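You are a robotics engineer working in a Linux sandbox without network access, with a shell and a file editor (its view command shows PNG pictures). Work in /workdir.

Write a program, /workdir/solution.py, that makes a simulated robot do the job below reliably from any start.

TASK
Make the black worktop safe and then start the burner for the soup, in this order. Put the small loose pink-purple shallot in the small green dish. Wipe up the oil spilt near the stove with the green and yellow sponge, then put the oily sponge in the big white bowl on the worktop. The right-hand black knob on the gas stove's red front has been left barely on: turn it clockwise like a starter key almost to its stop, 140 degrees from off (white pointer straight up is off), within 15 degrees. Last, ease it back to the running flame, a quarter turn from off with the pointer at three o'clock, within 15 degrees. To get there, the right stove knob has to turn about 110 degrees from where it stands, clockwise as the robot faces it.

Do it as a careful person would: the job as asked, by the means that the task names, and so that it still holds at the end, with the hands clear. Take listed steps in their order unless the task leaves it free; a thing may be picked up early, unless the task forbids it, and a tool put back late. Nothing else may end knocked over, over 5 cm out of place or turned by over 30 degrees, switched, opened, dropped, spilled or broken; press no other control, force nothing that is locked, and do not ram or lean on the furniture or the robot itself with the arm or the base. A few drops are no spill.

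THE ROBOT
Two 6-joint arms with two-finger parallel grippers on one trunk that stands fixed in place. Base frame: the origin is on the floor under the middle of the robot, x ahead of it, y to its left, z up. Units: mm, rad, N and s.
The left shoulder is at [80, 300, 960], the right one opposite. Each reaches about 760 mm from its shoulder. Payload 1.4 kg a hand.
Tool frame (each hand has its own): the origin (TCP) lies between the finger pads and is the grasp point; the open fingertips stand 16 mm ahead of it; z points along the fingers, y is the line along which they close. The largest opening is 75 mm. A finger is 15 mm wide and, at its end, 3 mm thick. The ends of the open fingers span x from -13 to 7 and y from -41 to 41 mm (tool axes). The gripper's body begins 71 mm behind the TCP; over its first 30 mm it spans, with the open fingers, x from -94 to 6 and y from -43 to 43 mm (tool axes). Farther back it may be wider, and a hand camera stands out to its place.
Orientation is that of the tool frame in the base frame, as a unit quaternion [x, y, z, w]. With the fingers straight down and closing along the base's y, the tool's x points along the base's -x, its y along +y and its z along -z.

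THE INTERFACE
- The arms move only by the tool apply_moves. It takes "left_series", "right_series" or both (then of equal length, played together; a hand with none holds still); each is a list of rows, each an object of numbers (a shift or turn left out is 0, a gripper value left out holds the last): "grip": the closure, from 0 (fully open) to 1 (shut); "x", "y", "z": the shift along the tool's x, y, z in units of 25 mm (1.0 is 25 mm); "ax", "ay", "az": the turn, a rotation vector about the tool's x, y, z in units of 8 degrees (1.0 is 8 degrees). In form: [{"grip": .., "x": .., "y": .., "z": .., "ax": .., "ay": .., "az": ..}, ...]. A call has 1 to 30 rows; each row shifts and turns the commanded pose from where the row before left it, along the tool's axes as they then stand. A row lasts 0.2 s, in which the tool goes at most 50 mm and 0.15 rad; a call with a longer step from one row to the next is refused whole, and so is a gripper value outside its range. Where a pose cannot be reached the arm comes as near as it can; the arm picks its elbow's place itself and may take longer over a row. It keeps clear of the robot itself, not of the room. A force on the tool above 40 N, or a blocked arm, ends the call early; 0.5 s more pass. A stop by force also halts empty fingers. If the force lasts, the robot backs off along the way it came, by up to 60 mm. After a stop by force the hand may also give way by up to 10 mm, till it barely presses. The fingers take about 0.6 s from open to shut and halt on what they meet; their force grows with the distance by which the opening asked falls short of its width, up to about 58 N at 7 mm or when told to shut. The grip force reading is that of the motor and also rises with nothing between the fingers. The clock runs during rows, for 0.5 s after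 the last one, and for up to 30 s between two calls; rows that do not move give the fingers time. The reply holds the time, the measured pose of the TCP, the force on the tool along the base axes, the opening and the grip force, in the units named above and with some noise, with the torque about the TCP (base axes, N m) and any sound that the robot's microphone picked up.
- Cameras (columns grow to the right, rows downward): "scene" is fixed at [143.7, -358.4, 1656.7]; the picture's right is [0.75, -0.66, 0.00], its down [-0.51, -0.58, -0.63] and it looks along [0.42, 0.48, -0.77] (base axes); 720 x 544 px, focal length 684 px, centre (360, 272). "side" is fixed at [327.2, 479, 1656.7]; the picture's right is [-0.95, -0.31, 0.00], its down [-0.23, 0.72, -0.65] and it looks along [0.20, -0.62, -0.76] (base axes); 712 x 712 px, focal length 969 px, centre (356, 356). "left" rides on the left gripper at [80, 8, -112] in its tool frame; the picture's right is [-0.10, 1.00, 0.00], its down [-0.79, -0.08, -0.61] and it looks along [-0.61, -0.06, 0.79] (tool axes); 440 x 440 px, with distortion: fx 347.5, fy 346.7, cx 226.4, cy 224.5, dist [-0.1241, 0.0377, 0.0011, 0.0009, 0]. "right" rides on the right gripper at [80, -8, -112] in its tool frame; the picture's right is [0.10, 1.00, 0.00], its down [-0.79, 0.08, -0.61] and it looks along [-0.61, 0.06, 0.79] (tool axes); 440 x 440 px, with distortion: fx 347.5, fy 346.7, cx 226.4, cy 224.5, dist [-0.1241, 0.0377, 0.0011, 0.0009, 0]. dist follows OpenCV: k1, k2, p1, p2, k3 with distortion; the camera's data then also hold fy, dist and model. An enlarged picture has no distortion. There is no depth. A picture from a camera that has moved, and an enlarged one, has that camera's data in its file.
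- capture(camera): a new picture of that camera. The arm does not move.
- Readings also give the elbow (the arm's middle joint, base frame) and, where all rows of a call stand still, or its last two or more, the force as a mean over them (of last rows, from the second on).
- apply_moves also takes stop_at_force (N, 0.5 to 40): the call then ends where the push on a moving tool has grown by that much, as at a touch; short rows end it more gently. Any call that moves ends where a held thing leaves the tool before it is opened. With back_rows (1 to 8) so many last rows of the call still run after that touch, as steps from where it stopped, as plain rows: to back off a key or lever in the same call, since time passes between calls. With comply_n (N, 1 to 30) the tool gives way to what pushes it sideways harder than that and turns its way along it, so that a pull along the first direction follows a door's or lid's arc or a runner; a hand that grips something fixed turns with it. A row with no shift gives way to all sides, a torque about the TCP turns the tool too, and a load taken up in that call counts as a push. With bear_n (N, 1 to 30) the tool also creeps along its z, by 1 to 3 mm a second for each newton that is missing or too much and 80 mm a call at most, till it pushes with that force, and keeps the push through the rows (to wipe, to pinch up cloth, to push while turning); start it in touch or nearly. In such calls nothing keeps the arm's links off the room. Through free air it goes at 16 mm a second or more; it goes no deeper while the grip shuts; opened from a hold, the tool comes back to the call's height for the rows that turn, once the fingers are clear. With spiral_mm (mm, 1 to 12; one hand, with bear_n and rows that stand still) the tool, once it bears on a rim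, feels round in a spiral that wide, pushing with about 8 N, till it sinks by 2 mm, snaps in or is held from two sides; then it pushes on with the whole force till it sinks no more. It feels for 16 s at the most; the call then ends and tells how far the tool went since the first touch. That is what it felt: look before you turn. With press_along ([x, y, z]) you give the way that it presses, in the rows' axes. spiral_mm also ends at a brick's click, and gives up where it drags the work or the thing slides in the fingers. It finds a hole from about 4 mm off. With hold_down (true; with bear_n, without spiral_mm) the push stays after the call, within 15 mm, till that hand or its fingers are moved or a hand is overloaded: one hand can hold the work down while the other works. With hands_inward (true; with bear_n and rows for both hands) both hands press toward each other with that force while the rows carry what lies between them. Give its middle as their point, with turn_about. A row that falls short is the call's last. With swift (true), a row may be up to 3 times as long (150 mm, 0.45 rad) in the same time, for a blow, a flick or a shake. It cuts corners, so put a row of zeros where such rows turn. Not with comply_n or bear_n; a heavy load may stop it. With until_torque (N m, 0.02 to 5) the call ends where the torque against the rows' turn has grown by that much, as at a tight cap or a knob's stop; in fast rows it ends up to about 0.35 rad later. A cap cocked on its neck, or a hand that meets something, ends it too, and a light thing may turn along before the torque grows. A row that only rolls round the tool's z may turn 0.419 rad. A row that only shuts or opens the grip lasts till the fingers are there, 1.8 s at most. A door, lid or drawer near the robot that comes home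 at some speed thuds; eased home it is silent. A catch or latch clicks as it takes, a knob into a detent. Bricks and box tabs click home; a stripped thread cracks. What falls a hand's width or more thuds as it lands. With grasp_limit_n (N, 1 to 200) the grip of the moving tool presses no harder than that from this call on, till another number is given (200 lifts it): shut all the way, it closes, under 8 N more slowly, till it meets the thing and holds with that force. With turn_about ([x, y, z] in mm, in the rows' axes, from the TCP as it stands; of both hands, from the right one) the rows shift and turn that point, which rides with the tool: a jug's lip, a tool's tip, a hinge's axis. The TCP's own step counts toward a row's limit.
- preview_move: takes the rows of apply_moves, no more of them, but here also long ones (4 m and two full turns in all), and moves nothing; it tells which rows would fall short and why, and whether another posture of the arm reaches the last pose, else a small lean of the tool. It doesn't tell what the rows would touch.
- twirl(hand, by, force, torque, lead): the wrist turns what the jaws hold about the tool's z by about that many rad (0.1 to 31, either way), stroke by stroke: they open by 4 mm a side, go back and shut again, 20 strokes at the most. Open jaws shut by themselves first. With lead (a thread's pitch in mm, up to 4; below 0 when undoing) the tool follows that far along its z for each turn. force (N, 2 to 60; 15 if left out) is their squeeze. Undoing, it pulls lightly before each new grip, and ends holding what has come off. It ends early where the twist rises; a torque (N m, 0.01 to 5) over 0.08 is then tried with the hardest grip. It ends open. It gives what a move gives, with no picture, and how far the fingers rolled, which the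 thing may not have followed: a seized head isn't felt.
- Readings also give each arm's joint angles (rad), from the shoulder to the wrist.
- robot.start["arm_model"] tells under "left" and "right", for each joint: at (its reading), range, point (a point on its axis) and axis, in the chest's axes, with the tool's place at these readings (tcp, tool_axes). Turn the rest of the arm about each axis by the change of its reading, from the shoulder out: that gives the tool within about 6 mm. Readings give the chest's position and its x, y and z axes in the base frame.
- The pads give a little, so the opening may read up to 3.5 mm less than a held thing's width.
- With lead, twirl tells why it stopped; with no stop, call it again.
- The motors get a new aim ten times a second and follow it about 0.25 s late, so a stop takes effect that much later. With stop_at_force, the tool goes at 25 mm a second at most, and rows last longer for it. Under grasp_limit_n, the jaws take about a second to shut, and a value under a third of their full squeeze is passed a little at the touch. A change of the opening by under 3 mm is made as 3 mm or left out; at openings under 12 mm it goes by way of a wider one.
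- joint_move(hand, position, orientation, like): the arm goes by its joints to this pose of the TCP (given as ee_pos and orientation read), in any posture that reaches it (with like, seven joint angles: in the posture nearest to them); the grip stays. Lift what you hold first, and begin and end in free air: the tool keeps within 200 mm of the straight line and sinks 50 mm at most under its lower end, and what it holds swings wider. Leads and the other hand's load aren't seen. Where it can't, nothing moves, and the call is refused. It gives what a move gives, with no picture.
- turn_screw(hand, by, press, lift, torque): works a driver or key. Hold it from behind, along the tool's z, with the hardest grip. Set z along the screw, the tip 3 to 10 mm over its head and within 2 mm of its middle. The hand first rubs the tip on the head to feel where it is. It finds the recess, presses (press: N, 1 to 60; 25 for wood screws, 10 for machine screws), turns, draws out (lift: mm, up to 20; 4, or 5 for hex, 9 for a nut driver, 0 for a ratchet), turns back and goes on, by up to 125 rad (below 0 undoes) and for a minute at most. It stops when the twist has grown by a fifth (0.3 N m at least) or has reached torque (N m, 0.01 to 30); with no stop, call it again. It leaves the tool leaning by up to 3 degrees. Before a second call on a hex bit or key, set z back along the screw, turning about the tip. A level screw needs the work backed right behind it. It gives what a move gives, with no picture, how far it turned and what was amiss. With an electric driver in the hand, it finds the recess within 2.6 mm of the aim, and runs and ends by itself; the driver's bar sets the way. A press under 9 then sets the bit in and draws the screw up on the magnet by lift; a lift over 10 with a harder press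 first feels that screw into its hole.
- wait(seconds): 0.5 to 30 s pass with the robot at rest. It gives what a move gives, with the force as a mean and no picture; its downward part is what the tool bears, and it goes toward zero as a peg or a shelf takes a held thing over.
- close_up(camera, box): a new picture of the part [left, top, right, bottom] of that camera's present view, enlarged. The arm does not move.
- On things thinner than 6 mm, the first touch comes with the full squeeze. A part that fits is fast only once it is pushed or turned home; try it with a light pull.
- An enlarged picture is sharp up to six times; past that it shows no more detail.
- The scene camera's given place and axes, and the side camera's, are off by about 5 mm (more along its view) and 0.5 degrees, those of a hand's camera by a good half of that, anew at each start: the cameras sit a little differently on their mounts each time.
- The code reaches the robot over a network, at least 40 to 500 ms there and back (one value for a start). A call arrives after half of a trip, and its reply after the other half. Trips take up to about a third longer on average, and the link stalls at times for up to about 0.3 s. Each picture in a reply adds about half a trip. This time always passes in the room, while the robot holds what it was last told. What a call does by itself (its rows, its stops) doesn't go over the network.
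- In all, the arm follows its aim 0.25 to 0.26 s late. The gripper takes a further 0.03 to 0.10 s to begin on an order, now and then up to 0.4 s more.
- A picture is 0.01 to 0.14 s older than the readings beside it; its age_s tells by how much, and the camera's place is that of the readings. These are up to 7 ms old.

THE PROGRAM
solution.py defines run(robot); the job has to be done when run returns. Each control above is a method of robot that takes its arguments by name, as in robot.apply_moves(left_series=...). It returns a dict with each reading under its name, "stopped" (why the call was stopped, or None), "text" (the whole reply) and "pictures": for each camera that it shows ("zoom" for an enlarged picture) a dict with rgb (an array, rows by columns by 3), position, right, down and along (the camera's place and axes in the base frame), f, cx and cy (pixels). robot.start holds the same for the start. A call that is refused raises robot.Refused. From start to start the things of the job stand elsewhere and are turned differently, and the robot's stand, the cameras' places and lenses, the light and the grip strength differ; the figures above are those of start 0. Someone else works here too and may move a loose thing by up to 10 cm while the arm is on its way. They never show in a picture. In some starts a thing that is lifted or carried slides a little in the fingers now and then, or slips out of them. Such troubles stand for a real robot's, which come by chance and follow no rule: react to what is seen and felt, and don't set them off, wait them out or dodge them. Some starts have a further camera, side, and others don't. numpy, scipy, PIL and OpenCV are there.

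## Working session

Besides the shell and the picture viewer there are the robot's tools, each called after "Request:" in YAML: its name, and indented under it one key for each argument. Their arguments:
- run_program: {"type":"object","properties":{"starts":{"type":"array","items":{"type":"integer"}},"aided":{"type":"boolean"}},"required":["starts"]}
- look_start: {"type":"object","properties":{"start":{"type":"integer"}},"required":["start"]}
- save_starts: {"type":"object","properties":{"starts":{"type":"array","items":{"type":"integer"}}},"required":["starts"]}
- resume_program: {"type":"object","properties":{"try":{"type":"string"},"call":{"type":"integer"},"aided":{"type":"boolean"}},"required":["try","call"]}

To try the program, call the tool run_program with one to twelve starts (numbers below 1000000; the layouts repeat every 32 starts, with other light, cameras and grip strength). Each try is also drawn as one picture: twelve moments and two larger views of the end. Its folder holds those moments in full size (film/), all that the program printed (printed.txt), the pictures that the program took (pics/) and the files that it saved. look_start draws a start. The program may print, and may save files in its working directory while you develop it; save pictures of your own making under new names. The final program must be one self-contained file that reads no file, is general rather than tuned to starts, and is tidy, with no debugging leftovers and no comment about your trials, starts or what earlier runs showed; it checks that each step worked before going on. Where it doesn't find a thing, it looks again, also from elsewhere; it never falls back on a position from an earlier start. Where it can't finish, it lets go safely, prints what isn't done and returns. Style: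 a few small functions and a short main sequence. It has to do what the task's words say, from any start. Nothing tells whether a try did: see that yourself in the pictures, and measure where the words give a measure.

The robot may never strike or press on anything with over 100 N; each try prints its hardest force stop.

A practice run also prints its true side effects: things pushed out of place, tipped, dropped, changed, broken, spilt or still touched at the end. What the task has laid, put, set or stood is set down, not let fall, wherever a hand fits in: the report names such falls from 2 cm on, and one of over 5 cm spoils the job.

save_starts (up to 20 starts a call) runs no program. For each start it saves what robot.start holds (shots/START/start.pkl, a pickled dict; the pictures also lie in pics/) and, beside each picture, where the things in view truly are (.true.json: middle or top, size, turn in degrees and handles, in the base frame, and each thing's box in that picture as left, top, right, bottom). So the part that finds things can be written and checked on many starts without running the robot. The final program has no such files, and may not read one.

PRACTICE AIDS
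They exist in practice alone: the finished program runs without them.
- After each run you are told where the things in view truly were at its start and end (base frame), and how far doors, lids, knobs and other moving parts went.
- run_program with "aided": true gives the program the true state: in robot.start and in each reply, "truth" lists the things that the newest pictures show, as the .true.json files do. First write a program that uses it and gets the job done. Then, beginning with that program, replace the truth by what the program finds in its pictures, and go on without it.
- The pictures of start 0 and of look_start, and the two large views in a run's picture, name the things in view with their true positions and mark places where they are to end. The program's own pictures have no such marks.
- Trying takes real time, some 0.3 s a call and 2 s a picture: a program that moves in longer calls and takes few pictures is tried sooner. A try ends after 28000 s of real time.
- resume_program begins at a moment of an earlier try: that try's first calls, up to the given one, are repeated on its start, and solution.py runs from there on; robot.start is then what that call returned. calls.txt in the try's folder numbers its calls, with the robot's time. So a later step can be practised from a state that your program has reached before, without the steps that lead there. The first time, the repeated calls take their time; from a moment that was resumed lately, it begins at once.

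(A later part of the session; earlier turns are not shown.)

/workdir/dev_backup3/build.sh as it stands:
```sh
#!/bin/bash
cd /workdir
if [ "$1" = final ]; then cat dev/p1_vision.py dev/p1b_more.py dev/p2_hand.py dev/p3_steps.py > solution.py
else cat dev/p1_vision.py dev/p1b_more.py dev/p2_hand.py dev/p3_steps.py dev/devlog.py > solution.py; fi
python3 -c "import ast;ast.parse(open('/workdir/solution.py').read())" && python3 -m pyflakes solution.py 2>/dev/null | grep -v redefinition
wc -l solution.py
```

```bash
cd /workdir; rm -rf dev_backup4; cp -r dev dev_backup4; dev/build.sh final; awk 'length>100{print FILENAME":"FNR": "$0}' dev/p1_vision.py dev/p1b_more.py dev/p2_hand.py dev/p3_steps.py; sed -n '/^def strong/,/^class Belief/p' dev/p1_vision.py | grep -n '^def ' | wc -l; sed -n '/^def best_fit/,/^class Belief/p' dev/p1_vision.py
```

```text
1165 solution.py
dev/p1_vision.py:94:         self.blind = np.any([self.fill(self.pixels(part), 4) for part in fingers(opening) + [body]], 0)
dev/p1_vision.py:102:         return seen[..., :2] / np.maximum(seen[..., 2:], 5.0) * self.lens.diagonal()[:2] + self.lens[:2, 2]
dev/p1_vision.py:227:     'bowl': Shape(rings([(90.5, 86.5), (79.5, 62.5), (68.5, 40), (34.5, 0.5)], 48), [white], [0], 2.0),
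dev/p1_vision.py:293:         found = best_fit(view, name, [(np.any(parts, 0), known)], hidden | elsewhere, error, 0.5, 0.45)
dev/p1_vision.py:345:     trials = list(grid[np.argsort(0.8 * outer - inner)[:3]]) + ([] if known is None else [known[:3]])
dev/p1_vision.py:450:         return name in belief and view.fill(view.project(posed(name, belief[name]), belief[view.side]), 3)
dev/p1b_more.py:24:     return middle + np.outer([along.min(), along.max()], axes[:, 1]) if spread[1] > 4 * spread[0] else None
dev/p1b_more.py:50:         place, border = np.r_[middle, pointer_angle(view, stripe, error)], border_of(mask, view.blind)
dev/p3_steps.py:107:             shift = np.linalg.norm((belief[name] - aimed) * [1, 1, 1, 0.7]) if name in belief else 99
dev/p3_steps.py:155:     inside = view.fill(view.project(rings([(0.8 * radius, 0.8 * height)]) + place[:3], hand.error), 0)
dev/p3_steps.py:177:     for swing, tilt, height, ahead in product(range(-40, 31, 10), range(30, 66, 5), (30, 35), (0, -5)):
19
def best_fit(view, name, trials, hidden, error, share, match):
    """The best (place, border) from trials of (blob, first place) that is good enough."""
    best = None
    for blob, first in trials:
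        border = border_of(blob, hidden)
        if len(border) >= 20:
            place = fit_outline(view, name, border, first, error)
            pixels = view.project(posed(name, place), error)
            in_view, score = judge(view, blob, hidden, pixels)
            if in_view > share and score > match:
                near = abs(outside(border, pixels)) < 4 + 0.05 * np.ptp(pixels, axis=0).max()
                best, match = (place, border[near]), score
    return best


def locate(view, name, known, hidden, error):
    """A thing's (place, border), by its colours: where it was, or else in clear view anywhere."""
    shape, found, trials = SHAPES[name], None, []
    colours = [colour(view.rgb) for colour in shape.colours]
    parts = blobs(closed(np.any(colours, 0) & ~hidden, 7) & ~hidden, 100)
    if known is not None and parts:
        elsewhere = ~view.fill(view.project(posed(name, known), error), 20)
        found = best_fit(view, name, [(np.any(parts, 0), known)], hidden | elsewhere, error, 0.5, 0.45)
    for blob in [] if found else parts:
        middle = view.on_level(pixels_of(blob).mean(0), WORKTOP + shape.points[:, 2].mean(), error)
        first = np.r_[middle[:2], WORKTOP, 0]
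        size = view.fill(view.project(posed(name, first), error), 0).sum()
        if (440 < first[0] < 900 and abs(first[1]) < 500 and 0.5 < blob.sum() / (size + 1) < 2.5
                and min(colour[blob].mean() for colour in colours) > 0.03):
            trials += [(blob, first + [0, 0, 0, angle]) for angle in shape.turns]
    return found or best_fit(view, name, trials, hidden, error, 0.6, 0.8 - 0.04 * shape.slack)


def edges_near(view, pixels, hidden, reach):
    """Points near an outline where it gets darker outward, and how many of 60 are in view."""
    hull = cv2.convexHull(pixels.astype(np.float32))[:, 0]
    hull = np.vstack([hull, hull[:1]])
    run = np.r_[0, np.cumsum(np.linalg.norm(np.diff(hull, axis=0), axis=1))]
    ring = np.transpose([np.interp(np.arange(60) * run[-1] / 60, run, side) for side in hull.T])
    outward = (ring - ring.mean(0)) / np.linalg.norm(ring - ring.mean(0), axis=1, keepdims=True)
    lines = ring[:, None] + np.arange(-reach - 1, reach + 2)[:, None] * outward[:, None]
    light = np.where(hidden, np.nan, np.log(view.rgb.mean(2) + 30))
    light = cv2.remap(light, lines.astype(np.float32), None, cv2.INTER_LINEAR, borderValue=np.nan)
    steps = np.nan_to_num(light[:, :-2] - light[:, 2:])
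    shown = ~np.isnan(light[:, reach - 2:reach + 5]).any(1)
    edged = shown & (steps.max(1) > 0.05) & (steps.sum(1) > 0.08)
    return lines[np.arange(60), steps.argmax(1) + 1][edged], shown.sum()


def trace(view, name, known, hidden, error):
    """The same by its edges, for a white thing that may stand before other pale things."""
    def outline(place):
        return view.project(posed(name, place), error)

    def settled(place):
        """The share of the outline on edges, a place drawn to them, and those edges."""
        for reach in (12, 8, 4, 3):
            border = edges_near(view, outline(place), hidden, reach)[0]
            if len(border) < 15:
                return 0, place, border
            place = place + least_squares(
                lambda v: np.r_[outside(border, outline(place + v)), v / 30],
                np.zeros(3), loss='cauchy', f_scale=2, max_nfev=8).x
        near, shown = edges_near(view, outline(place), hidden, 6)
        inside = view.fill(outline(place), 0) & ~hidden
        if shown < 30 or abs(place[2] - WORKTOP) > 70 or pale[inside].mean() < 0.65:
            return 0, place, border
        share = (abs(outside(near, outline(place))) < 2.2).sum() / max(shown, 38)
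        return share, place, border[abs(outside(border, outline(place))) < 2.5]
    points, pale = SHAPES[name].points[::3], white(view.rgb) & ~hidden
    grid = np.mgrid[520:900:15, -400:200:15, WORKTOP:WORKTOP + 1].reshape(3, -1).T
    inner, outer = (map_coordinates(pale * 1.0, view.project(
        grid[:, None] + 50 * UP + scale * (points - 50 * UP), error).T[::-1], order=0).mean(0)
        for scale in (0.8, 1.4))
    trials = list(grid[np.argsort(0.8 * outer - inner)[:3]]) + ([] if known is None else [known[:3]])
    share, place, border = max(map(settled, trials), key=lambda fit: fit[0])
    return (np.r_[place, 0], border) if share > 0.55 else None


class Belief:
```

```bash
cd /workdir && ls && awk 'length>100 {print FILENAME":"FNR": "$0}' dev/p1_vision.py dev/p1b_more.py dev/p2_hand.py dev/p3_steps.py; cat dev/build.sh
```

```text
dev
dev_backup1
dev_backup2
dev_backup3
dev_backup4
log.txt
pics
runs
shots
solution.py
start0
dev/p1_vision.py:94:         self.blind = np.any([self.fill(self.pixels(part), 4) for part in fingers(opening) + [body]], 0)
dev/p1_vision.py:102:         return seen[..., :2] / np.maximum(seen[..., 2:], 5.0) * self.lens.diagonal()[:2] + self.lens[:2, 2]
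dev/p1_vision.py:227:     'bowl': Shape(rings([(90.5, 86.5), (79.5, 62.5), (68.5, 40), (34.5, 0.5)], 48), [white], [0], 2.0),
dev/p1_vision.py:293:         found = best_fit(view, name, [(np.any(parts, 0), known)], hidden | elsewhere, error, 0.5, 0.45)
dev/p1_vision.py:345:     trials = list(grid[np.argsort(0.8 * outer - inner)[:3]]) + ([] if known is None else [known[:3]])
dev/p1_vision.py:450:         return name in belief and view.fill(view.project(posed(name, belief[name]), belief[view.side]), 3)
dev/p1b_more.py:24:     return middle + np.outer([along.min(), along.max()], axes[:, 1]) if spread[1] > 4 * spread[0] else None
dev/p1b_more.py:50:         place, border = np.r_[middle, pointer_angle(view, stripe, error)], border_of(mask, view.blind)
dev/p3_steps.py:107:             shift = np.linalg.norm((belief[name] - aimed) * [1, 1, 1, 0.7]) if name in belief else 99
dev/p3_steps.py:155:     inside = view.fill(view.project(rings([(0.8 * radius, 0.8 * height)]) + place[:3], hand.error), 0)
dev/p3_steps.py:177:     for swing, tilt, height, ahead in product(range(-40, 31, 10), range(30, 66, 5), (30, 35), (0, -5)):
#!/bin/bash
cd /workdir
if [ "$1" = final ]; then cat dev/p1_vision.py dev/p1b_more.py dev/p2_hand.py dev/p3_steps.py > solution.py
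else cat dev/p1_vision.py dev/p1b_more.py dev/p2_hand.py dev/p3_steps.py dev/devlog.py > solution.py; fi
python3 -c "import ast;ast.parse(open('/workdir/solution.py').read())" && python3 -m pyflakes solution.py 2>/dev/null | grep -v redefinition
wc -l solution.py
```

```bash
cd /workdir && cat dev/p1_vision.py
```

```text
"""Shallot into the dish, oil wiped up, sponge into the bowl, burner started.

Lengths are in mm, angles in degrees, places in the base frame.  The arms read their own
poses a few degrees wrong, so a Kalman filter follows those errors together with the places
of the things that the hand cameras see, and the hands steer by the filtered values.
"""
from collections import namedtuple
from itertools import product
from types import SimpleNamespace

import cv2
import numpy as np
from scipy.linalg import block_diag
from scipy.ndimage import distance_transform_edt, map_coordinates
from scipy.optimize import least_squares
from scipy.spatial.transform import Rotation

WORKTOP = 820.0
OPEN = 75.0
UP = np.array([0.0, 0.0, 1.0])


class Trouble(Exception):
    """A step has gone wrong."""


# ---------------------------------------------------------------- geometry

def turn(vector):
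    return Rotation.from_rotvec(np.radians(vector)).as_matrix()


def turn_between(start, end):
    """The rotation vector, in the axes of start, that takes it to end."""
    return np.degrees(Rotation.from_matrix(start.T @ end).as_rotvec())


def lean(heading, tilt):
    """Tool axes with the fingers tilted from straight down toward a compass heading."""
    return turn([0, 0, heading]) @ turn([0, 180 - tilt, 0])


def level_axes(axes):
    """Upright axes whose x has the compass heading of a leaning tool's fingers."""
    return turn([0, 0, np.degrees(np.arctan2(axes[1, 2], axes[0, 2]))])


def rings(profile, count=32):
    """Points on a body of revolution about z, from its (radius, height) pairs."""
    a = np.linspace(0, 2 * np.pi, count, endpoint=False)
    return np.vstack([np.c_[r * np.cos(a), r * np.sin(a), np.full(count, z)] for r, z in profile])


def block(length, width, radius, heights):
    """Points on an upright block with rounded corners."""
    bends = rings([(radius, z) for z in heights], 24) @ turn([0, 0, 7.5])
    return bends + np.sign(bends) * [length / 2 - radius, width / 2 - radius, 0]


def corners(box):
    return np.array(list(product(*np.transpose(box))))


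def outside(points, polygon):
    """How far 2D points lie outside the convex hull of a polygon (negative inside)."""
    hull = polygon[cv2.convexHull(polygon.astype(np.float32), returnPoints=False)[:, 0]]
    normals = (np.roll(hull, -1, 0) - hull)[:, ::-1] * [1, -1]
    normals /= np.linalg.norm(normals, axis=1, keepdims=True) + 1e-9
    return (points @ normals.T - (hull * normals).sum(1)).max(1)


def fingers(opening):
    """Corner points of the two fingers, in the tool frame."""
    h = opening / 2
    one = np.array([[7, h, 16], [7, h + 3, 16], [-7, h, 15], [-7, h + 3, 15],
                    [7, h, -62], [7, h + 27, -62], [-62, h, -62], [-62, h + 27, -62]])
    return [one, one * [1, -1, 1]]


# ---------------------------------------------------------------- pictures

class View:
    """A hand camera's picture, undistorted and white-balanced, and where it was taken."""

    def __init__(self, side, picture, position, axes, opening, mount):
        self.side, self.tool = side, (position, axes)
        self.lens = np.array([[picture['f'], 0, picture['cx']],
                              [0, picture['fy'], picture['cy']], [0, 0, 1]])
        self.eye = (picture['position'] - position) @ axes + mount
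        self.eye_axes = axes.T @ np.c_[picture['right'], picture['down'], picture['along']]
        rgb = cv2.undistort(picture['rgb'], self.lens, np.array(picture['dist'], float))
        self.shape = rgb.shape[:2]
        body = corners([[-94, -70, -80], [8, 70, -64]])
        self.blind = np.any([self.fill(self.pixels(part), 4) for part in fingers(opening) + [body]], 0)
        self.blind[:3] = self.blind[-3:] = self.blind[:, :3] = self.blind[:, -3:] = True
        grey = np.median(rgb[self.fill(self.pixels(body), 0)], 0) + 1
        self.rgb = cv2.GaussianBlur((rgb * (grey.mean() / grey)).astype(np.float32), (0, 0), 0.8)

    def pixels(self, points):
        """Where points of the tool frame lie in the picture."""
        seen = (points - self.eye) @ self.eye_axes
        return seen[..., :2] / np.maximum(seen[..., 2:], 5.0) * self.lens.diagonal()[:2] + self.lens[:2, 2]

    def placed(self, error):
        """The tool's true position and axes, given the error of its reading."""
        return self.tool[0] + error[3:6], turn(error[:3]) @ self.tool[1]

    def project(self, points, error):
        position, axes = self.placed(error)
        return self.pixels((points - position) @ axes)

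    def eye_at(self, error):
        position, axes = self.placed(error)
        return position + axes @ self.eye

    def rays(self, pixels, error):
        """The directions in which pixels look, at a length of 1 along the camera's axis."""
        to_base = self.placed(error)[1] @ self.eye_axes @ np.linalg.inv(self.lens)
        return np.insert(pixels, 2, 1, axis=-1) @ to_base.T

    def on_level(self, pixel, height, error):
        """The point at this height that a pixel shows."""
        origin, direction = self.eye_at(error), self.rays(pixel, error)
        return origin + direction * (height - origin[2]) / min(direction[2], -1e-3)

    def fill(self, pixels, grow):
        mask = np.zeros(self.shape, np.uint8)
        hull = cv2.convexHull(np.clip(np.round(pixels), -9999, 9999).astype(np.int32))
        cv2.fillConvexPoly(mask, hull, 1)
        return widen(mask, grow)


def widen(mask, by):
    disc = cv2.getStructuringElement(cv2.MORPH_ELLIPSE, (2 * by + 1, 2 * by + 1))
    return cv2.dilate(mask.astype(np.uint8), disc) > 0


def find_mount(view):
    """How far the camera sits off its given place, from the open fingers' outline."""
    z, t = np.linspace(-22, 12, 14), np.linspace(3, 50, 16)
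    edges = [np.c_[0.73 * z - 16.9, 0 * z + 37.5, z],
             np.c_[0 * t + 6.5, 40.1 + 0.043 * t + 0.0046 * t * t, 16 - t],
             np.array([[6.5, y, 13.5] for y in (38.2, 39.0, 39.8)])]
    edges += [edge * [1, -1, 1] for edge in edges]
    along = np.vstack([np.gradient(view.pixels(edge), axis=0) for edge in edges])
    along /= np.linalg.norm(along, axis=1, keepdims=True)
    slopes = np.gradient(cv2.GaussianBlur(np.log(view.rgb.mean(2) + 10), (0, 0), 0.9))
    best = np.zeros(3)
    for step, count in ((1.0, 9), (0.3, 3)):
        offsets = best + step * np.array(list(product(range(-count, count + 1), repeat=3)))
        where = view.pixels(np.vstack(edges) - offsets[:, None]).T[::-1]
        down, right = (map_coordinates(slope, where, order=1).T for slope in slopes)
        contrast = np.sqrt(abs(down * along[:, 0] - right * along[:, 1])).sum(1)
        best = offsets[np.argmax(contrast - 0.02 * (offsets ** 2).sum(1))]
    return best


def strong(score, floor):
    """Where a colour score stands out, with the border at half of its local peak."""
    return score > np.maximum(floor, 0.5 * cv2.dilate(score, np.ones((7, 7))))


def above_reflections(score, share, least, most):
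    """A floor for a colour score that leaves out the faint mirror images of things nearby."""
    return np.clip(share * cv2.dilate(score, np.ones((81, 81))), least, most)


def closed(mask, size):
    return cv2.morphologyEx(mask.astype(np.uint8), cv2.MORPH_CLOSE, np.ones((size, size))) > 0


def blobs(mask, least):
    """The connected parts of a mask that have this many pixels, the largest first."""
    _, labels, stats, _ = cv2.connectedComponentsWithStats(mask.astype(np.uint8))
    areas = stats[1:, cv2.CC_STAT_AREA]
    return [labels == i + 1 for i in np.argsort(-areas) if areas[i] >= least]


def pixels_of(mask):
    return np.argwhere(mask)[:, ::-1].astype(float)


def border_of(mask, hidden):
    """Up to 150 points on the border of a mask, but none where the view is cut off."""
    lines = cv2.findContours(mask.astype(np.uint8), cv2.RETR_EXTERNAL, cv2.CHAIN_APPROX_NONE)[0]
    points = np.vstack([line[:, 0] for line in lines])
    points = points[~widen(hidden, 2)[points[:, 1], points[:, 0]]]
    return points[::len(points) // 150 + 1].astype(float)


def pink(rgb):
    r, g, b = cv2.split(rgb)
    return strong(r - g, np.maximum(22, 0.15 * r)) & (abs(g - b) < 0.7 * (r - g))


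def green(rgb, share=0.24, most=21):
    r, g, b = cv2.split(rgb)
    score = (g - r) * (g > b)
    return strong(score, np.maximum(above_reflections(score, share, 9, most), 0.12 * g))


def bright_green(rgb):
    return green(rgb, 0.42, 45)


def yellow(rgb):
    r, g, b = cv2.split(rgb)
    score = (np.minimum(r, g) - b) * (r < 1.35 * g) * (g < 1.2 * r)
    return strong(score, np.maximum(above_reflections(score, 0.4, 24, 45), 0.2 * g))


def white(rgb):
    return strong(rgb.min(2) - 40, 35) & (rgb.max(2) < 1.3 * rgb.min(2))


# ---------------------------------------------------------------- things on the worktop

# A thing's outline points (origin under its middle), its colours, the turns from which to
# start fitting it, and by how many mm its true outline may differ from the points.
Shape = namedtuple('Shape', 'points colours turns slack')
SHAPES = {
    'shallot': Shape(rings([(15 * np.cos(a), 13 + 13 * np.sin(a))
                            for a in np.linspace(-1.4, 1.4, 11)], 20), [pink], [0], 1.5),
    'sponge': Shape(np.vstack([block(96, 66, 8, (1, 30)), block(93, 63, 7, (32,))]),
                    [green, yellow], range(0, 180, 30), 0.6),
    'dish': Shape(rings([(37.4, 22), (37, 20)]), [bright_green], [0], 0.8),
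    'bowl': Shape(rings([(90.5, 86.5), (79.5, 62.5), (68.5, 40), (34.5, 0.5)], 48), [white], [0], 2.0),
    'garlic': Shape(rings([(30, 2), (44, 20), (44, 42), (28, 66), (14, 80)]), [white], [0], 8.0),
}


def posed(name, place):
    """A thing's outline points at a place (x, y, z, turn)."""
    shape = SHAPES[name]
    return shape.points @ turn([0, 0, place[3] if len(shape.turns) > 1 else 0]).T + place[:3]


def coloured(view, name):
    """The pixels that have one of a thing's colours."""
    return np.any([colour(view.rgb) for colour in SHAPES[name].colours], 0)


def judge(view, mask, hidden, pixels):
    """What share of an outline is in view, and how well a mask fills it and ends there."""
    inside = view.fill(pixels, 0)
    whole = cv2.contourArea(cv2.convexHull(pixels.astype(np.float32)))
    seen = inside & ~hidden
    inner = seen & widen(~inside, 5) & ~widen(~inside, 1)
    outer = widen(inside, 6) & ~widen(inside, 2) & ~hidden
    if min(inner.sum(), outer.sum()) < 30:
        return 0.0, 0.0
    return seen.sum() / whole, min(mask[seen].mean(), mask[inner].mean()) - mask[outer].mean()


def fit_outline(view, name, border, place, error):
    """Shift and turn a thing till its outline lies on the border points.

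    Its height has some play, since the camera's own pose is not exactly known.
    """
    def moved(v):
        return place + [v[0], v[1], play * np.tanh(v[2] / play), v[3]]

    def misfit(v):
        return np.r_[outside(border, view.project(posed(name, moved(v)), error)), v / 100]
    change, play = np.zeros(4), 0.1 * np.linalg.norm(view.eye_at(error) - place[:3])
    for scale in (8, 2):
        change = least_squares(misfit, change, loss='cauchy', f_scale=scale, max_nfev=15).x
    return moved(change)


def best_fit(view, name, trials, hidden, error, share, match):
    """The best (place, border) from trials of (blob, first place) that is good enough."""
    best = None
    for blob, first in trials:
        border = border_of(blob, hidden)
        if len(border) >= 20:
            place = fit_outline(view, name, border, first, error)
            pixels = view.project(posed(name, place), error)
            in_view, score = judge(view, blob, hidden, pixels)
            if in_view > share and score > match:
                near = abs(outside(border, pixels)) < 4 + 0.05 * np.ptp(pixels, axis=0).max()
                best, match = (place, border[near]), score
    return best


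def locate(view, name, known, hidden, error):
    """A thing's (place, border), by its colours: where it was, or else in clear view anywhere."""
    shape, found, trials = SHAPES[name], None, []
    colours = [colour(view.rgb) for colour in shape.colours]
    parts = blobs(closed(np.any(colours, 0) & ~hidden, 7) & ~hidden, 100)
    if known is not None and parts:
        elsewhere = ~view.fill(view.project(posed(name, known), error), 20)
        found = best_fit(view, name, [(np.any(parts, 0), known)], hidden | elsewhere, error, 0.5, 0.45)
    for blob in [] if found else parts:
        middle = view.on_level(pixels_of(blob).mean(0), WORKTOP + shape.points[:, 2].mean(), error)
        first = np.r_[middle[:2], WORKTOP, 0]
        size = view.fill(view.project(posed(name, first), error), 0).sum()
        if (440 < first[0] < 900 and abs(first[1]) < 500 and 0.5 < blob.sum() / (size + 1) < 2.5
                and min(colour[blob].mean() for colour in colours) > 0.03):
            trials += [(blob, first + [0, 0, 0, angle]) for angle in shape.turns]
    return found or best_fit(view, name, trials, hidden, error, 0.6, 0.8 - 0.04 * shape.slack)


def edges_near(view, pixels, hidden, reach):
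    """Points near an outline where it gets darker outward, and how many of 60 are in view."""
    hull = cv2.convexHull(pixels.astype(np.float32))[:, 0]
    hull = np.vstack([hull, hull[:1]])
    run = np.r_[0, np.cumsum(np.linalg.norm(np.diff(hull, axis=0), axis=1))]
    ring = np.transpose([np.interp(np.arange(60) * run[-1] / 60, run, side) for side in hull.T])
    outward = (ring - ring.mean(0)) / np.linalg.norm(ring - ring.mean(0), axis=1, keepdims=True)
    lines = ring[:, None] + np.arange(-reach - 1, reach + 2)[:, None] * outward[:, None]
    light = np.where(hidden, np.nan, np.log(view.rgb.mean(2) + 30))
    light = cv2.remap(light, lines.astype(np.float32), None, cv2.INTER_LINEAR, borderValue=np.nan)
    steps = np.nan_to_num(light[:, :-2] - light[:, 2:])
    shown = ~np.isnan(light[:, reach - 2:reach + 5]).any(1)
    edged = shown & (steps.max(1) > 0.05) & (steps.sum(1) > 0.08)
    return lines[np.arange(60), steps.argmax(1) + 1][edged], shown.sum()


def trace(view, name, known, hidden, error):
    """The same by its edges, for a white thing that may stand before other pale things."""
    def outline(place):
        return view.project(posed(name, place), error)

    def settled(place):
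        """The share of the outline on edges, a place drawn to them, and those edges."""
        for reach in (12, 8, 4, 3):
            border = edges_near(view, outline(place), hidden, reach)[0]
            if len(border) < 15:
                return 0, place, border
            place = place + least_squares(
                lambda v: np.r_[outside(border, outline(place + v)), v / 30],
                np.zeros(3), loss='cauchy', f_scale=2, max_nfev=8).x
        near, shown = edges_near(view, outline(place), hidden, 6)
        inside = view.fill(outline(place), 0) & ~hidden
        if shown < 30 or abs(place[2] - WORKTOP) > 70 or pale[inside].mean() < 0.65:
            return 0, place, border
        share = (abs(outside(near, outline(place))) < 2.2).sum() / max(shown, 38)
        return share, place, border[abs(outside(border, outline(place))) < 2.5]
    points, pale = SHAPES[name].points[::3], white(view.rgb) & ~hidden
    grid = np.mgrid[520:900:15, -400:200:15, WORKTOP:WORKTOP + 1].reshape(3, -1).T
    inner, outer = (map_coordinates(pale * 1.0, view.project(
        grid[:, None] + 50 * UP + scale * (points - 50 * UP), error).T[::-1], order=0).mean(0)
        for scale in (0.8, 1.4))
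    trials = list(grid[np.argsort(0.8 * outer - inner)[:3]]) + ([] if known is None else [known[:3]])
    share, place, border = max(map(settled, trials), key=lambda fit: fit[0])
    return (np.r_[place, 0], border) if share > 0.55 else None


class Belief:
    """Kalman filter over the hands' pose errors (turn, shift) and the places of things."""

    SPREAD = np.array([3.5, 3.5, 3.5, 6.0, 6.0, 6.0])

    def __init__(self):
        self.mean, self.cov, self.slots = np.zeros(0), np.zeros((0, 0)), {}
        self.tools, self.taken = {}, set()
        for side in ('left', 'right'):
            self.guess(side, np.zeros(6), self.SPREAD)

    def __contains__(self, name):
        return name in self.slots

    def __getitem__(self, name):
        return self.mean[self.slots[name]] if name in self else None

    def forget(self, name):
        self.slots.pop(name, None)

    def guess(self, name, value, spread):
        """Forget all about a thing but a rough place."""
        self.slots[name] = len(self.mean) + np.arange(len(value))
        self.mean = np.r_[self.mean, value]
        self.cov = block_diag(self.cov, np.diag(np.square(spread)))

    def drift(self, view):
        """Let a hand's pose error grow less certain with the change of its posture."""
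        (position, axes), slot = self.tools.get(view.side, view.tool), self.slots[view.side]
        way = np.linalg.norm(view.tool[0] - position)
        angle = np.linalg.norm(turn_between(axes, view.tool[1]))
        change = np.repeat([0.2 + 0.002 * way + 0.015 * angle, 1 + 0.012 * way + 0.04 * angle], 3)
        kept = np.ones(len(self.mean))
        kept[slot] = np.exp(-0.5 * (change / self.SPREAD) ** 2)
        self.mean, self.cov = self.mean * kept, self.cov * np.outer(kept, kept)
        self.cov[slot, slot] += (1 - kept[slot] ** 2) * self.SPREAD ** 2
        self.tools[view.side] = view.tool

    def update(self, side, name, misfit, start, limit=np.inf):
        """Take in a measurement, misfit(error, place), unless it is too surprising."""
        slot = np.r_[self.slots[side], self.slots[name]]
        mean, cov = self.mean[slot], self.cov[np.ix_(slot, slot)]
        root = np.linalg.cholesky(cov)

        def residuals(v):
            state = mean + root @ v
            return np.r_[misfit(state[:6], state[6:]), v]
        fit = least_squares(residuals, np.linalg.solve(root, np.r_[mean[:6], start] - mean),
                            max_nfev=30)
        if 2 * fit.cost - np.sum(misfit(mean[:6], start) ** 2) > limit:
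            return False
        gain = self.cov[:, slot] @ np.linalg.inv(cov)
        narrowed = root @ np.linalg.inv(fit.jac.T @ fit.jac) @ root.T
        self.mean += gain @ root @ fit.x
        self.cov += gain @ (narrowed - cov) @ gain.T
        return True

    def observe(self, side, name, misfit, start, spread):
        """Take in a sighting; a thing that has been moved starts afresh."""
        if name not in self or not self.update(side, name, misfit, start, limit=25):
            self.guess(name, start, spread)
            self.update(side, name, misfit, start)


def outline_misfit(view, border, points, slack, error):
    """Outline errors as about a dozen independent measurements that outliers cannot sway."""
    noise = 0.5 + slack * view.lens[0, 0] / np.linalg.norm(points[0] - view.eye_at(error))
    misfit = (outside(border, view.project(points, error)) + 0.5) / noise
    return np.sign(misfit) * np.sqrt(np.log1p(misfit ** 2 / 4) * 48 / len(misfit))


def sight(belief, view, name, hidden):
    """Update the belief with one thing in a view.  Returns whether it was seen.

    From low down, a thing runs into its reflection, so that only its absence can be told.
    """
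    known, error, shape = belief[name], belief[view.side], SHAPES[name]
    high = view.eye_at(error)[2] > WORKTOP + 20 + 1.4 * shape.points[:, 2].max()
    found = high and (trace if name == 'bowl' else locate)(view, name, known, hidden, error)
    if not found:
        if known is not None and (high or white not in shape.colours):
            pixels = view.project(posed(name, known), error)
            there, mask = view.fill(pixels, 0) & ~hidden, coloured(view, name)
            if judge(view, mask, hidden, pixels)[0] > 0.6 and mask[there].mean() < 0.4:
                belief.forget(name)
        return False
    place, border = found
    place[:3] = view.on_level(view.project(place[:3], error), WORKTOP, error)
    if known is not None:
        place[3] = known[3] + (place[3] - known[3] + 90) % 180 - 90

    def misfit(error, where):
        return outline_misfit(view, border, posed(name, where), shape.slack, error)
    belief.observe(view.side, name, misfit, place, (60, 60, 0.3, 30))
    return True


def sight_all(belief, view):
    """Update the belief with the things not taken off the worktop.  Returns those seen."""
    def covered_by(name):
        return name in belief and view.fill(view.project(posed(name, belief[name]), belief[view.side]), 3)
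    seen, hidden = [], view.blind
    for name in SHAPES:
        if name in belief.taken:
            hidden = hidden | widen(coloured(view, name), 3)
        elif sight(belief, view, name, hidden | (name == 'sponge' and covered_by('dish'))):
            seen.append(name)
        hidden = hidden | covered_by(name)
    return seen
```

```bash
cd /workdir && cat dev/p1b_more.py dev/p2_hand.py
```

```text
# ---------------------------------------------------------------- the knob

KNOB = np.vstack([rings([(21, -3), (21, 0)], 48), block(40, 12, 3, (0, 14))])
STRIPE = np.array([[5.2, 0, 15], [19, 0, 15]])


def on_panel(points, place):
    """Points of the knob at a place (x, y, z of its disc's face, pointer's angle from off)."""
    return points[:, ::-1] * [-1, 1, 1] @ turn([place[3], 0, 0]).T + place[:3]


def stripe_in(view, region):
    """The two ends of the largest white streak in a region, or None."""
    light = view.rgb.min(2) * region
    found = blobs(light > (light.max() + np.median(light[region])) / 2, 12) if region.any() else []
    if not found:
        return None
    points = pixels_of(found[0])
    middle = points.mean(0)
    spread, axes = np.linalg.eigh(np.cov(points.T))
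    along = (points - middle) @ axes[:, 1]
    return middle + np.outer([along.min(), along.max()], axes[:, 1]) if spread[1] > 4 * spread[0] else None


def knobs_in(view):
    """Each black knob on a red front, as (mask, ends of its stripe, inner end first)."""
    r, g, b = cv2.split(view.rgb)
    red = strong(r - g, np.maximum(8, 0.08 * r)) & (g < b + 0.4 * (r - g)) & ~view.blind
    knobs = []
    for front in blobs(red, 1500):
        inside = view.fill(pixels_of(front), 0) & ~view.blind
        black = inside & ~red & (r < 1.15 * np.median(r[front]))
        for blob in blobs(widen(~widen(~closed(black, 3), 3), 3), 300):
            whole = view.fill(pixels_of(blob), 0)
            stripe = stripe_in(view, ~widen(~whole, 1))
            if stripe is not None and blob.sum() > 0.7 * whole.sum():
                order = np.argsort(np.linalg.norm(stripe - pixels_of(whole).mean(0), axis=1))
                knobs.append((whole, stripe[order]))
    return knobs


def sight_knob(belief, view):
    """Update the belief with the right-most knob in a view.  Returns whether one was seen."""
    error, known, seen = belief[view.side], belief['knob'], []
    for mask, stripe in knobs_in(view):
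        distance = 21 * view.lens[0, 0] / np.sqrt(mask.sum() / np.pi)
        middle = view.eye_at(error) + distance * view.rays(pixels_of(mask).mean(0), error)
        place, border = np.r_[middle, pointer_angle(view, stripe, error)], border_of(mask, view.blind)
        if len(border) < 30:
            continue

        def misfit(error, where, border=border, stripe=stripe):
            ends = view.project(on_panel(STRIPE, where), error) - stripe
            return np.r_[outline_misfit(view, border, on_panel(KNOB, where), 0.4, error),
                         ends.ravel() / 1.5]
        fit = least_squares(lambda where: misfit(error, where), place, max_nfev=30)
        if fit.cost < 15 and (known is None or np.linalg.norm(fit.x[:3] - known[:3]) < 60):
            seen.append((fit.x, misfit))
    if seen:
        place, misfit = min(seen, key=lambda found: found[0][1])
        belief.observe(view.side, 'knob', misfit, place, (60, 60, 60, 30))
    return bool(seen)


def pointer_angle(view, stripe, error):
    """The pointer's angle, clockwise from straight up, from the ends of its stripe."""
    inner, outer = (ray / ray[0] for ray in view.rays(stripe, error))
    return np.degrees(np.arctan2(inner[1] - outer[1], outer[2] - inner[2]))


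# ---------------------------------------------------------------- the oil

CELLS = np.mgrid[440:760:2, -300:240:2, WORKTOP:WORKTOP + 1].transpose(1, 2, 3, 0)[:, :, 0]


def oil_map(view, things, error):
    """How much yellower each cell is than its wide and its close surroundings; nan if unseen."""
    hidden = view.blind | widen(coloured(view, 'sponge'), 4)
    for name, points in things.items():
        if name == 'sponge':
            points = points * [1, 1, -1] + 2 * WORKTOP * UP
        hidden = hidden | view.fill(view.project(points, error), 8)
    r, g, b = cv2.split(cv2.GaussianBlur(view.rgb, (0, 0), 1.2))
    score = np.minimum(r, g) - b
    score[widen(hidden | (view.rgb.max(2) > 130), 4)] = np.nan
    where = view.project(CELLS, error).astype(np.float32)
    score = cv2.remap(score, where, None, cv2.INTER_LINEAR, borderValue=np.nan)
    nearest = distance_transform_edt(np.isnan(score), return_indices=True)[1]
    levels = np.clip(np.nan_to_num(score[tuple(nearest)]) * 5 + 100, 0, 255).astype(np.uint8)
    wide, close = (score - (cv2.medianBlur(levels, size) - 100.0) / 5 for size in (61, 21))
    return wide, np.minimum(wide, close)


# ---------------------------------------------------------------- the hands

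# A held thing: its name, its place and axes in the tool frame, and the pose it was taken in.
Load = namedtuple('Load', 'name origin axes home')
BODY = np.array([[[-94, -48, -101], [8, 48, -71]], [[-115, -38, -200], [0, 38, -101]],
                 [[0, -22, -128], [97, 22, -96]]])
STILL = {'x': 0.0}


def hand_boxes(opening):
    """Boxes (low corner, high corner) in the tool frame that enclose the hand."""
    h, ends = opening / 2, [16, 2, -10, -20, -29, -37, -45, -53, -71]
    finger = np.array([[[0.73 * z - 15, h, z], [7, h + min(27, 3.5 + 0.005 * (16 - z) ** 2), tip]]
                       for tip, z in zip(ends, ends[1:])])
    return np.vstack([np.sort(finger * [1, -1, 1], 1), finger, BODY])


def gap(points, boxes):
    """The least distance between some points and some boxes; below 0 inside."""
    beyond = np.maximum(boxes[:, 0] - points[:, None], points[:, None] - boxes[:, 1])
    distances = np.linalg.norm(np.maximum(beyond, 0), axis=2) + np.minimum(beyond.max(2), 0)
    return distances.min(initial=np.inf)


def between(start, end, share):
    """The pose part of the way from one pose to another."""
    spin = turn_between(start[1], end[1])
    return start[0] + share * (end[0] - start[0]), start[1] @ turn(share * spin)


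class Hand:
    """One arm with its camera.  Poses given to it and by it are believed true poses."""

    def __init__(self, robot, side, belief):
        self.robot, self.side, self.belief, self.reply = robot, side, belief, robot.start
        self.load, self.other, self.mount = None, None, np.zeros(3)
        self.mount = find_mount(self.view_in(robot.start))
        self.pillar = np.array(robot.start['arm_model'][side]['point'][1]) - [20, 0, 0]
        self.pillar += robot.start['chest position']

    def reading(self, name):
        return np.array(self.reply[f'{self.side}_{name}'], float)

    @property
    def opening(self):
        return float(self.reading('grip_width'))

    @property
    def error(self):
        return self.belief[self.side]

    def read_pose(self):
        return self.reading('ee_pos'), Rotation.from_quat(self.reading('orientation')).as_matrix()

    def pose(self):
        position, axes = self.read_pose()
        return position + self.error[3:], turn(self.error[:3]) @ axes

    def as_read(self, position, axes):
        return position - self.error[3:], turn(-self.error[:3]) @ axes

    def heading(self, position):
        """The compass direction from the shoulder to a place."""
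        return np.degrees(np.arctan2(*(position[:2] - self.pillar[:2])[::-1]))

    def reach(self, position, axes):
        """How far a pose lies inside the arm's limits, in mm or degrees; below 0 outside."""
        position, axes = self.as_read(position, axes)
        wrist = position + axes @ [-44, 0, -166.3]
        plane = turn([0, 0, self.heading(wrist)])
        (out, _, up), (x, y, z) = (wrist - self.pillar) @ plane, axes.T @ plane
        pitch = np.arctan2(z[0], z[2]) % (2 * np.pi)
        hinge = np.array([np.cos(pitch), 0, -np.sin(pitch)])
        out, up = out - 20 - 74 * np.sin(pitch), up - 74 * np.cos(pitch)
        span = np.hypot(out, up)
        bend = np.arccos(min(1, (span ** 2 + 252.3 ** 2 - 264 ** 2) / (2 * span * 252.3)))
        joints = (pitch - np.arctan2(out, up) - bend - 0.2403, np.arcsin(z[1]),
                  np.arctan2(hinge @ y, hinge @ x))
        return min(512 - span, *(np.array([88, 88, 118]) - abs(np.degrees(joints))))

    def view_in(self, reply):
        picture = reply['pictures'][self.side]
        return View(self.side, picture, *self.read_pose(), self.opening, self.mount)

    def look(self):
        """A new picture, blind where the other hand is."""
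        view = self.view_in(self.robot.capture(camera=self.side))
        self.belief.drift(view)
        position, axes = self.other.pose()
        for part in fingers(self.other.opening) + [corners(box) for box in BODY]:
            view.blind |= view.fill(view.project(part @ axes.T + position, self.error), 8)
        return view

    def play(self, rows, **options):
        """Run rows, and make sure that they ran to their end and the load is still there."""
        for first in range(0, len(rows), 30):
            series = {f'{self.side}_series': rows[first:first + 30]}
            self.reply = self.robot.apply_moves(**series, **options)
            if self.load and (self.opening < 8 or 'left the' in (self.reply['stopped'] or '')):
                name, self.load = self.load.name, None
                self.belief.taken.discard(name)
                raise Trouble(f'the {name} has slipped out of the fingers')
            if self.reply['stopped']:
                raise Trouble(f"the {self.side} arm was stopped: {self.reply['stopped']}")

    def follow(self, poses, pace, rest=2):
        """Go through poses in straight lines, at this many mm a row, and rest for some rows."""
        rows, (position, axes) = [], self.read_pose()
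        for pose in poses:
            aim, aim_axes = self.as_read(*pose)
            way, spin = aim - position, turn_between(axes, aim_axes)
            count = 1 + int(max(np.linalg.norm(way), 4 * np.linalg.norm(spin)) / pace)
            for _ in range(count):
                step = np.r_[way @ axes / 25, spin / 8] / count
                rows.append(dict(zip(('x', 'y', 'z', 'ax', 'ay', 'az'), step.tolist())))
                axes = axes @ turn(spin / count)
            position = aim
        self.play(rows + [STILL] * rest)

    def move(self, position, axes, within=6.0, pace=25.0):
        """Go to a pose and make up for the joints' give, but yield to what is in the way."""
        owed = np.zeros(3)
        for done in range(5):
            now, now_axes = self.pose()
            off = np.linalg.norm(turn_between(now_axes, axes))
            if np.linalg.norm(position - now) < within and off < 0.5 + within / 2:
                return
            if done:
                owed += position - now
                if np.linalg.norm(self.reading('ft_force')) > 24:
                    self.follow([(now - owed, axes)], 12)
                    raise Trouble(f'the {self.side} hand has met something')
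            if done < 4:
                self.follow([(position, axes)], pace)

    def rise(self, height):
        position, axes = self.pose()
        if position[2] < height:
            self.move(np.r_[position[:2], height], axes, pace=12)

    def grip(self, opening, force=200):
        """Set the opening, or shut on a thing with this force.  Returns the opening."""
        self.play([{'grip': max(0.0, 1 - opening / OPEN)}] + [STILL] * 3, grasp_limit_n=force)
        return self.opening
```

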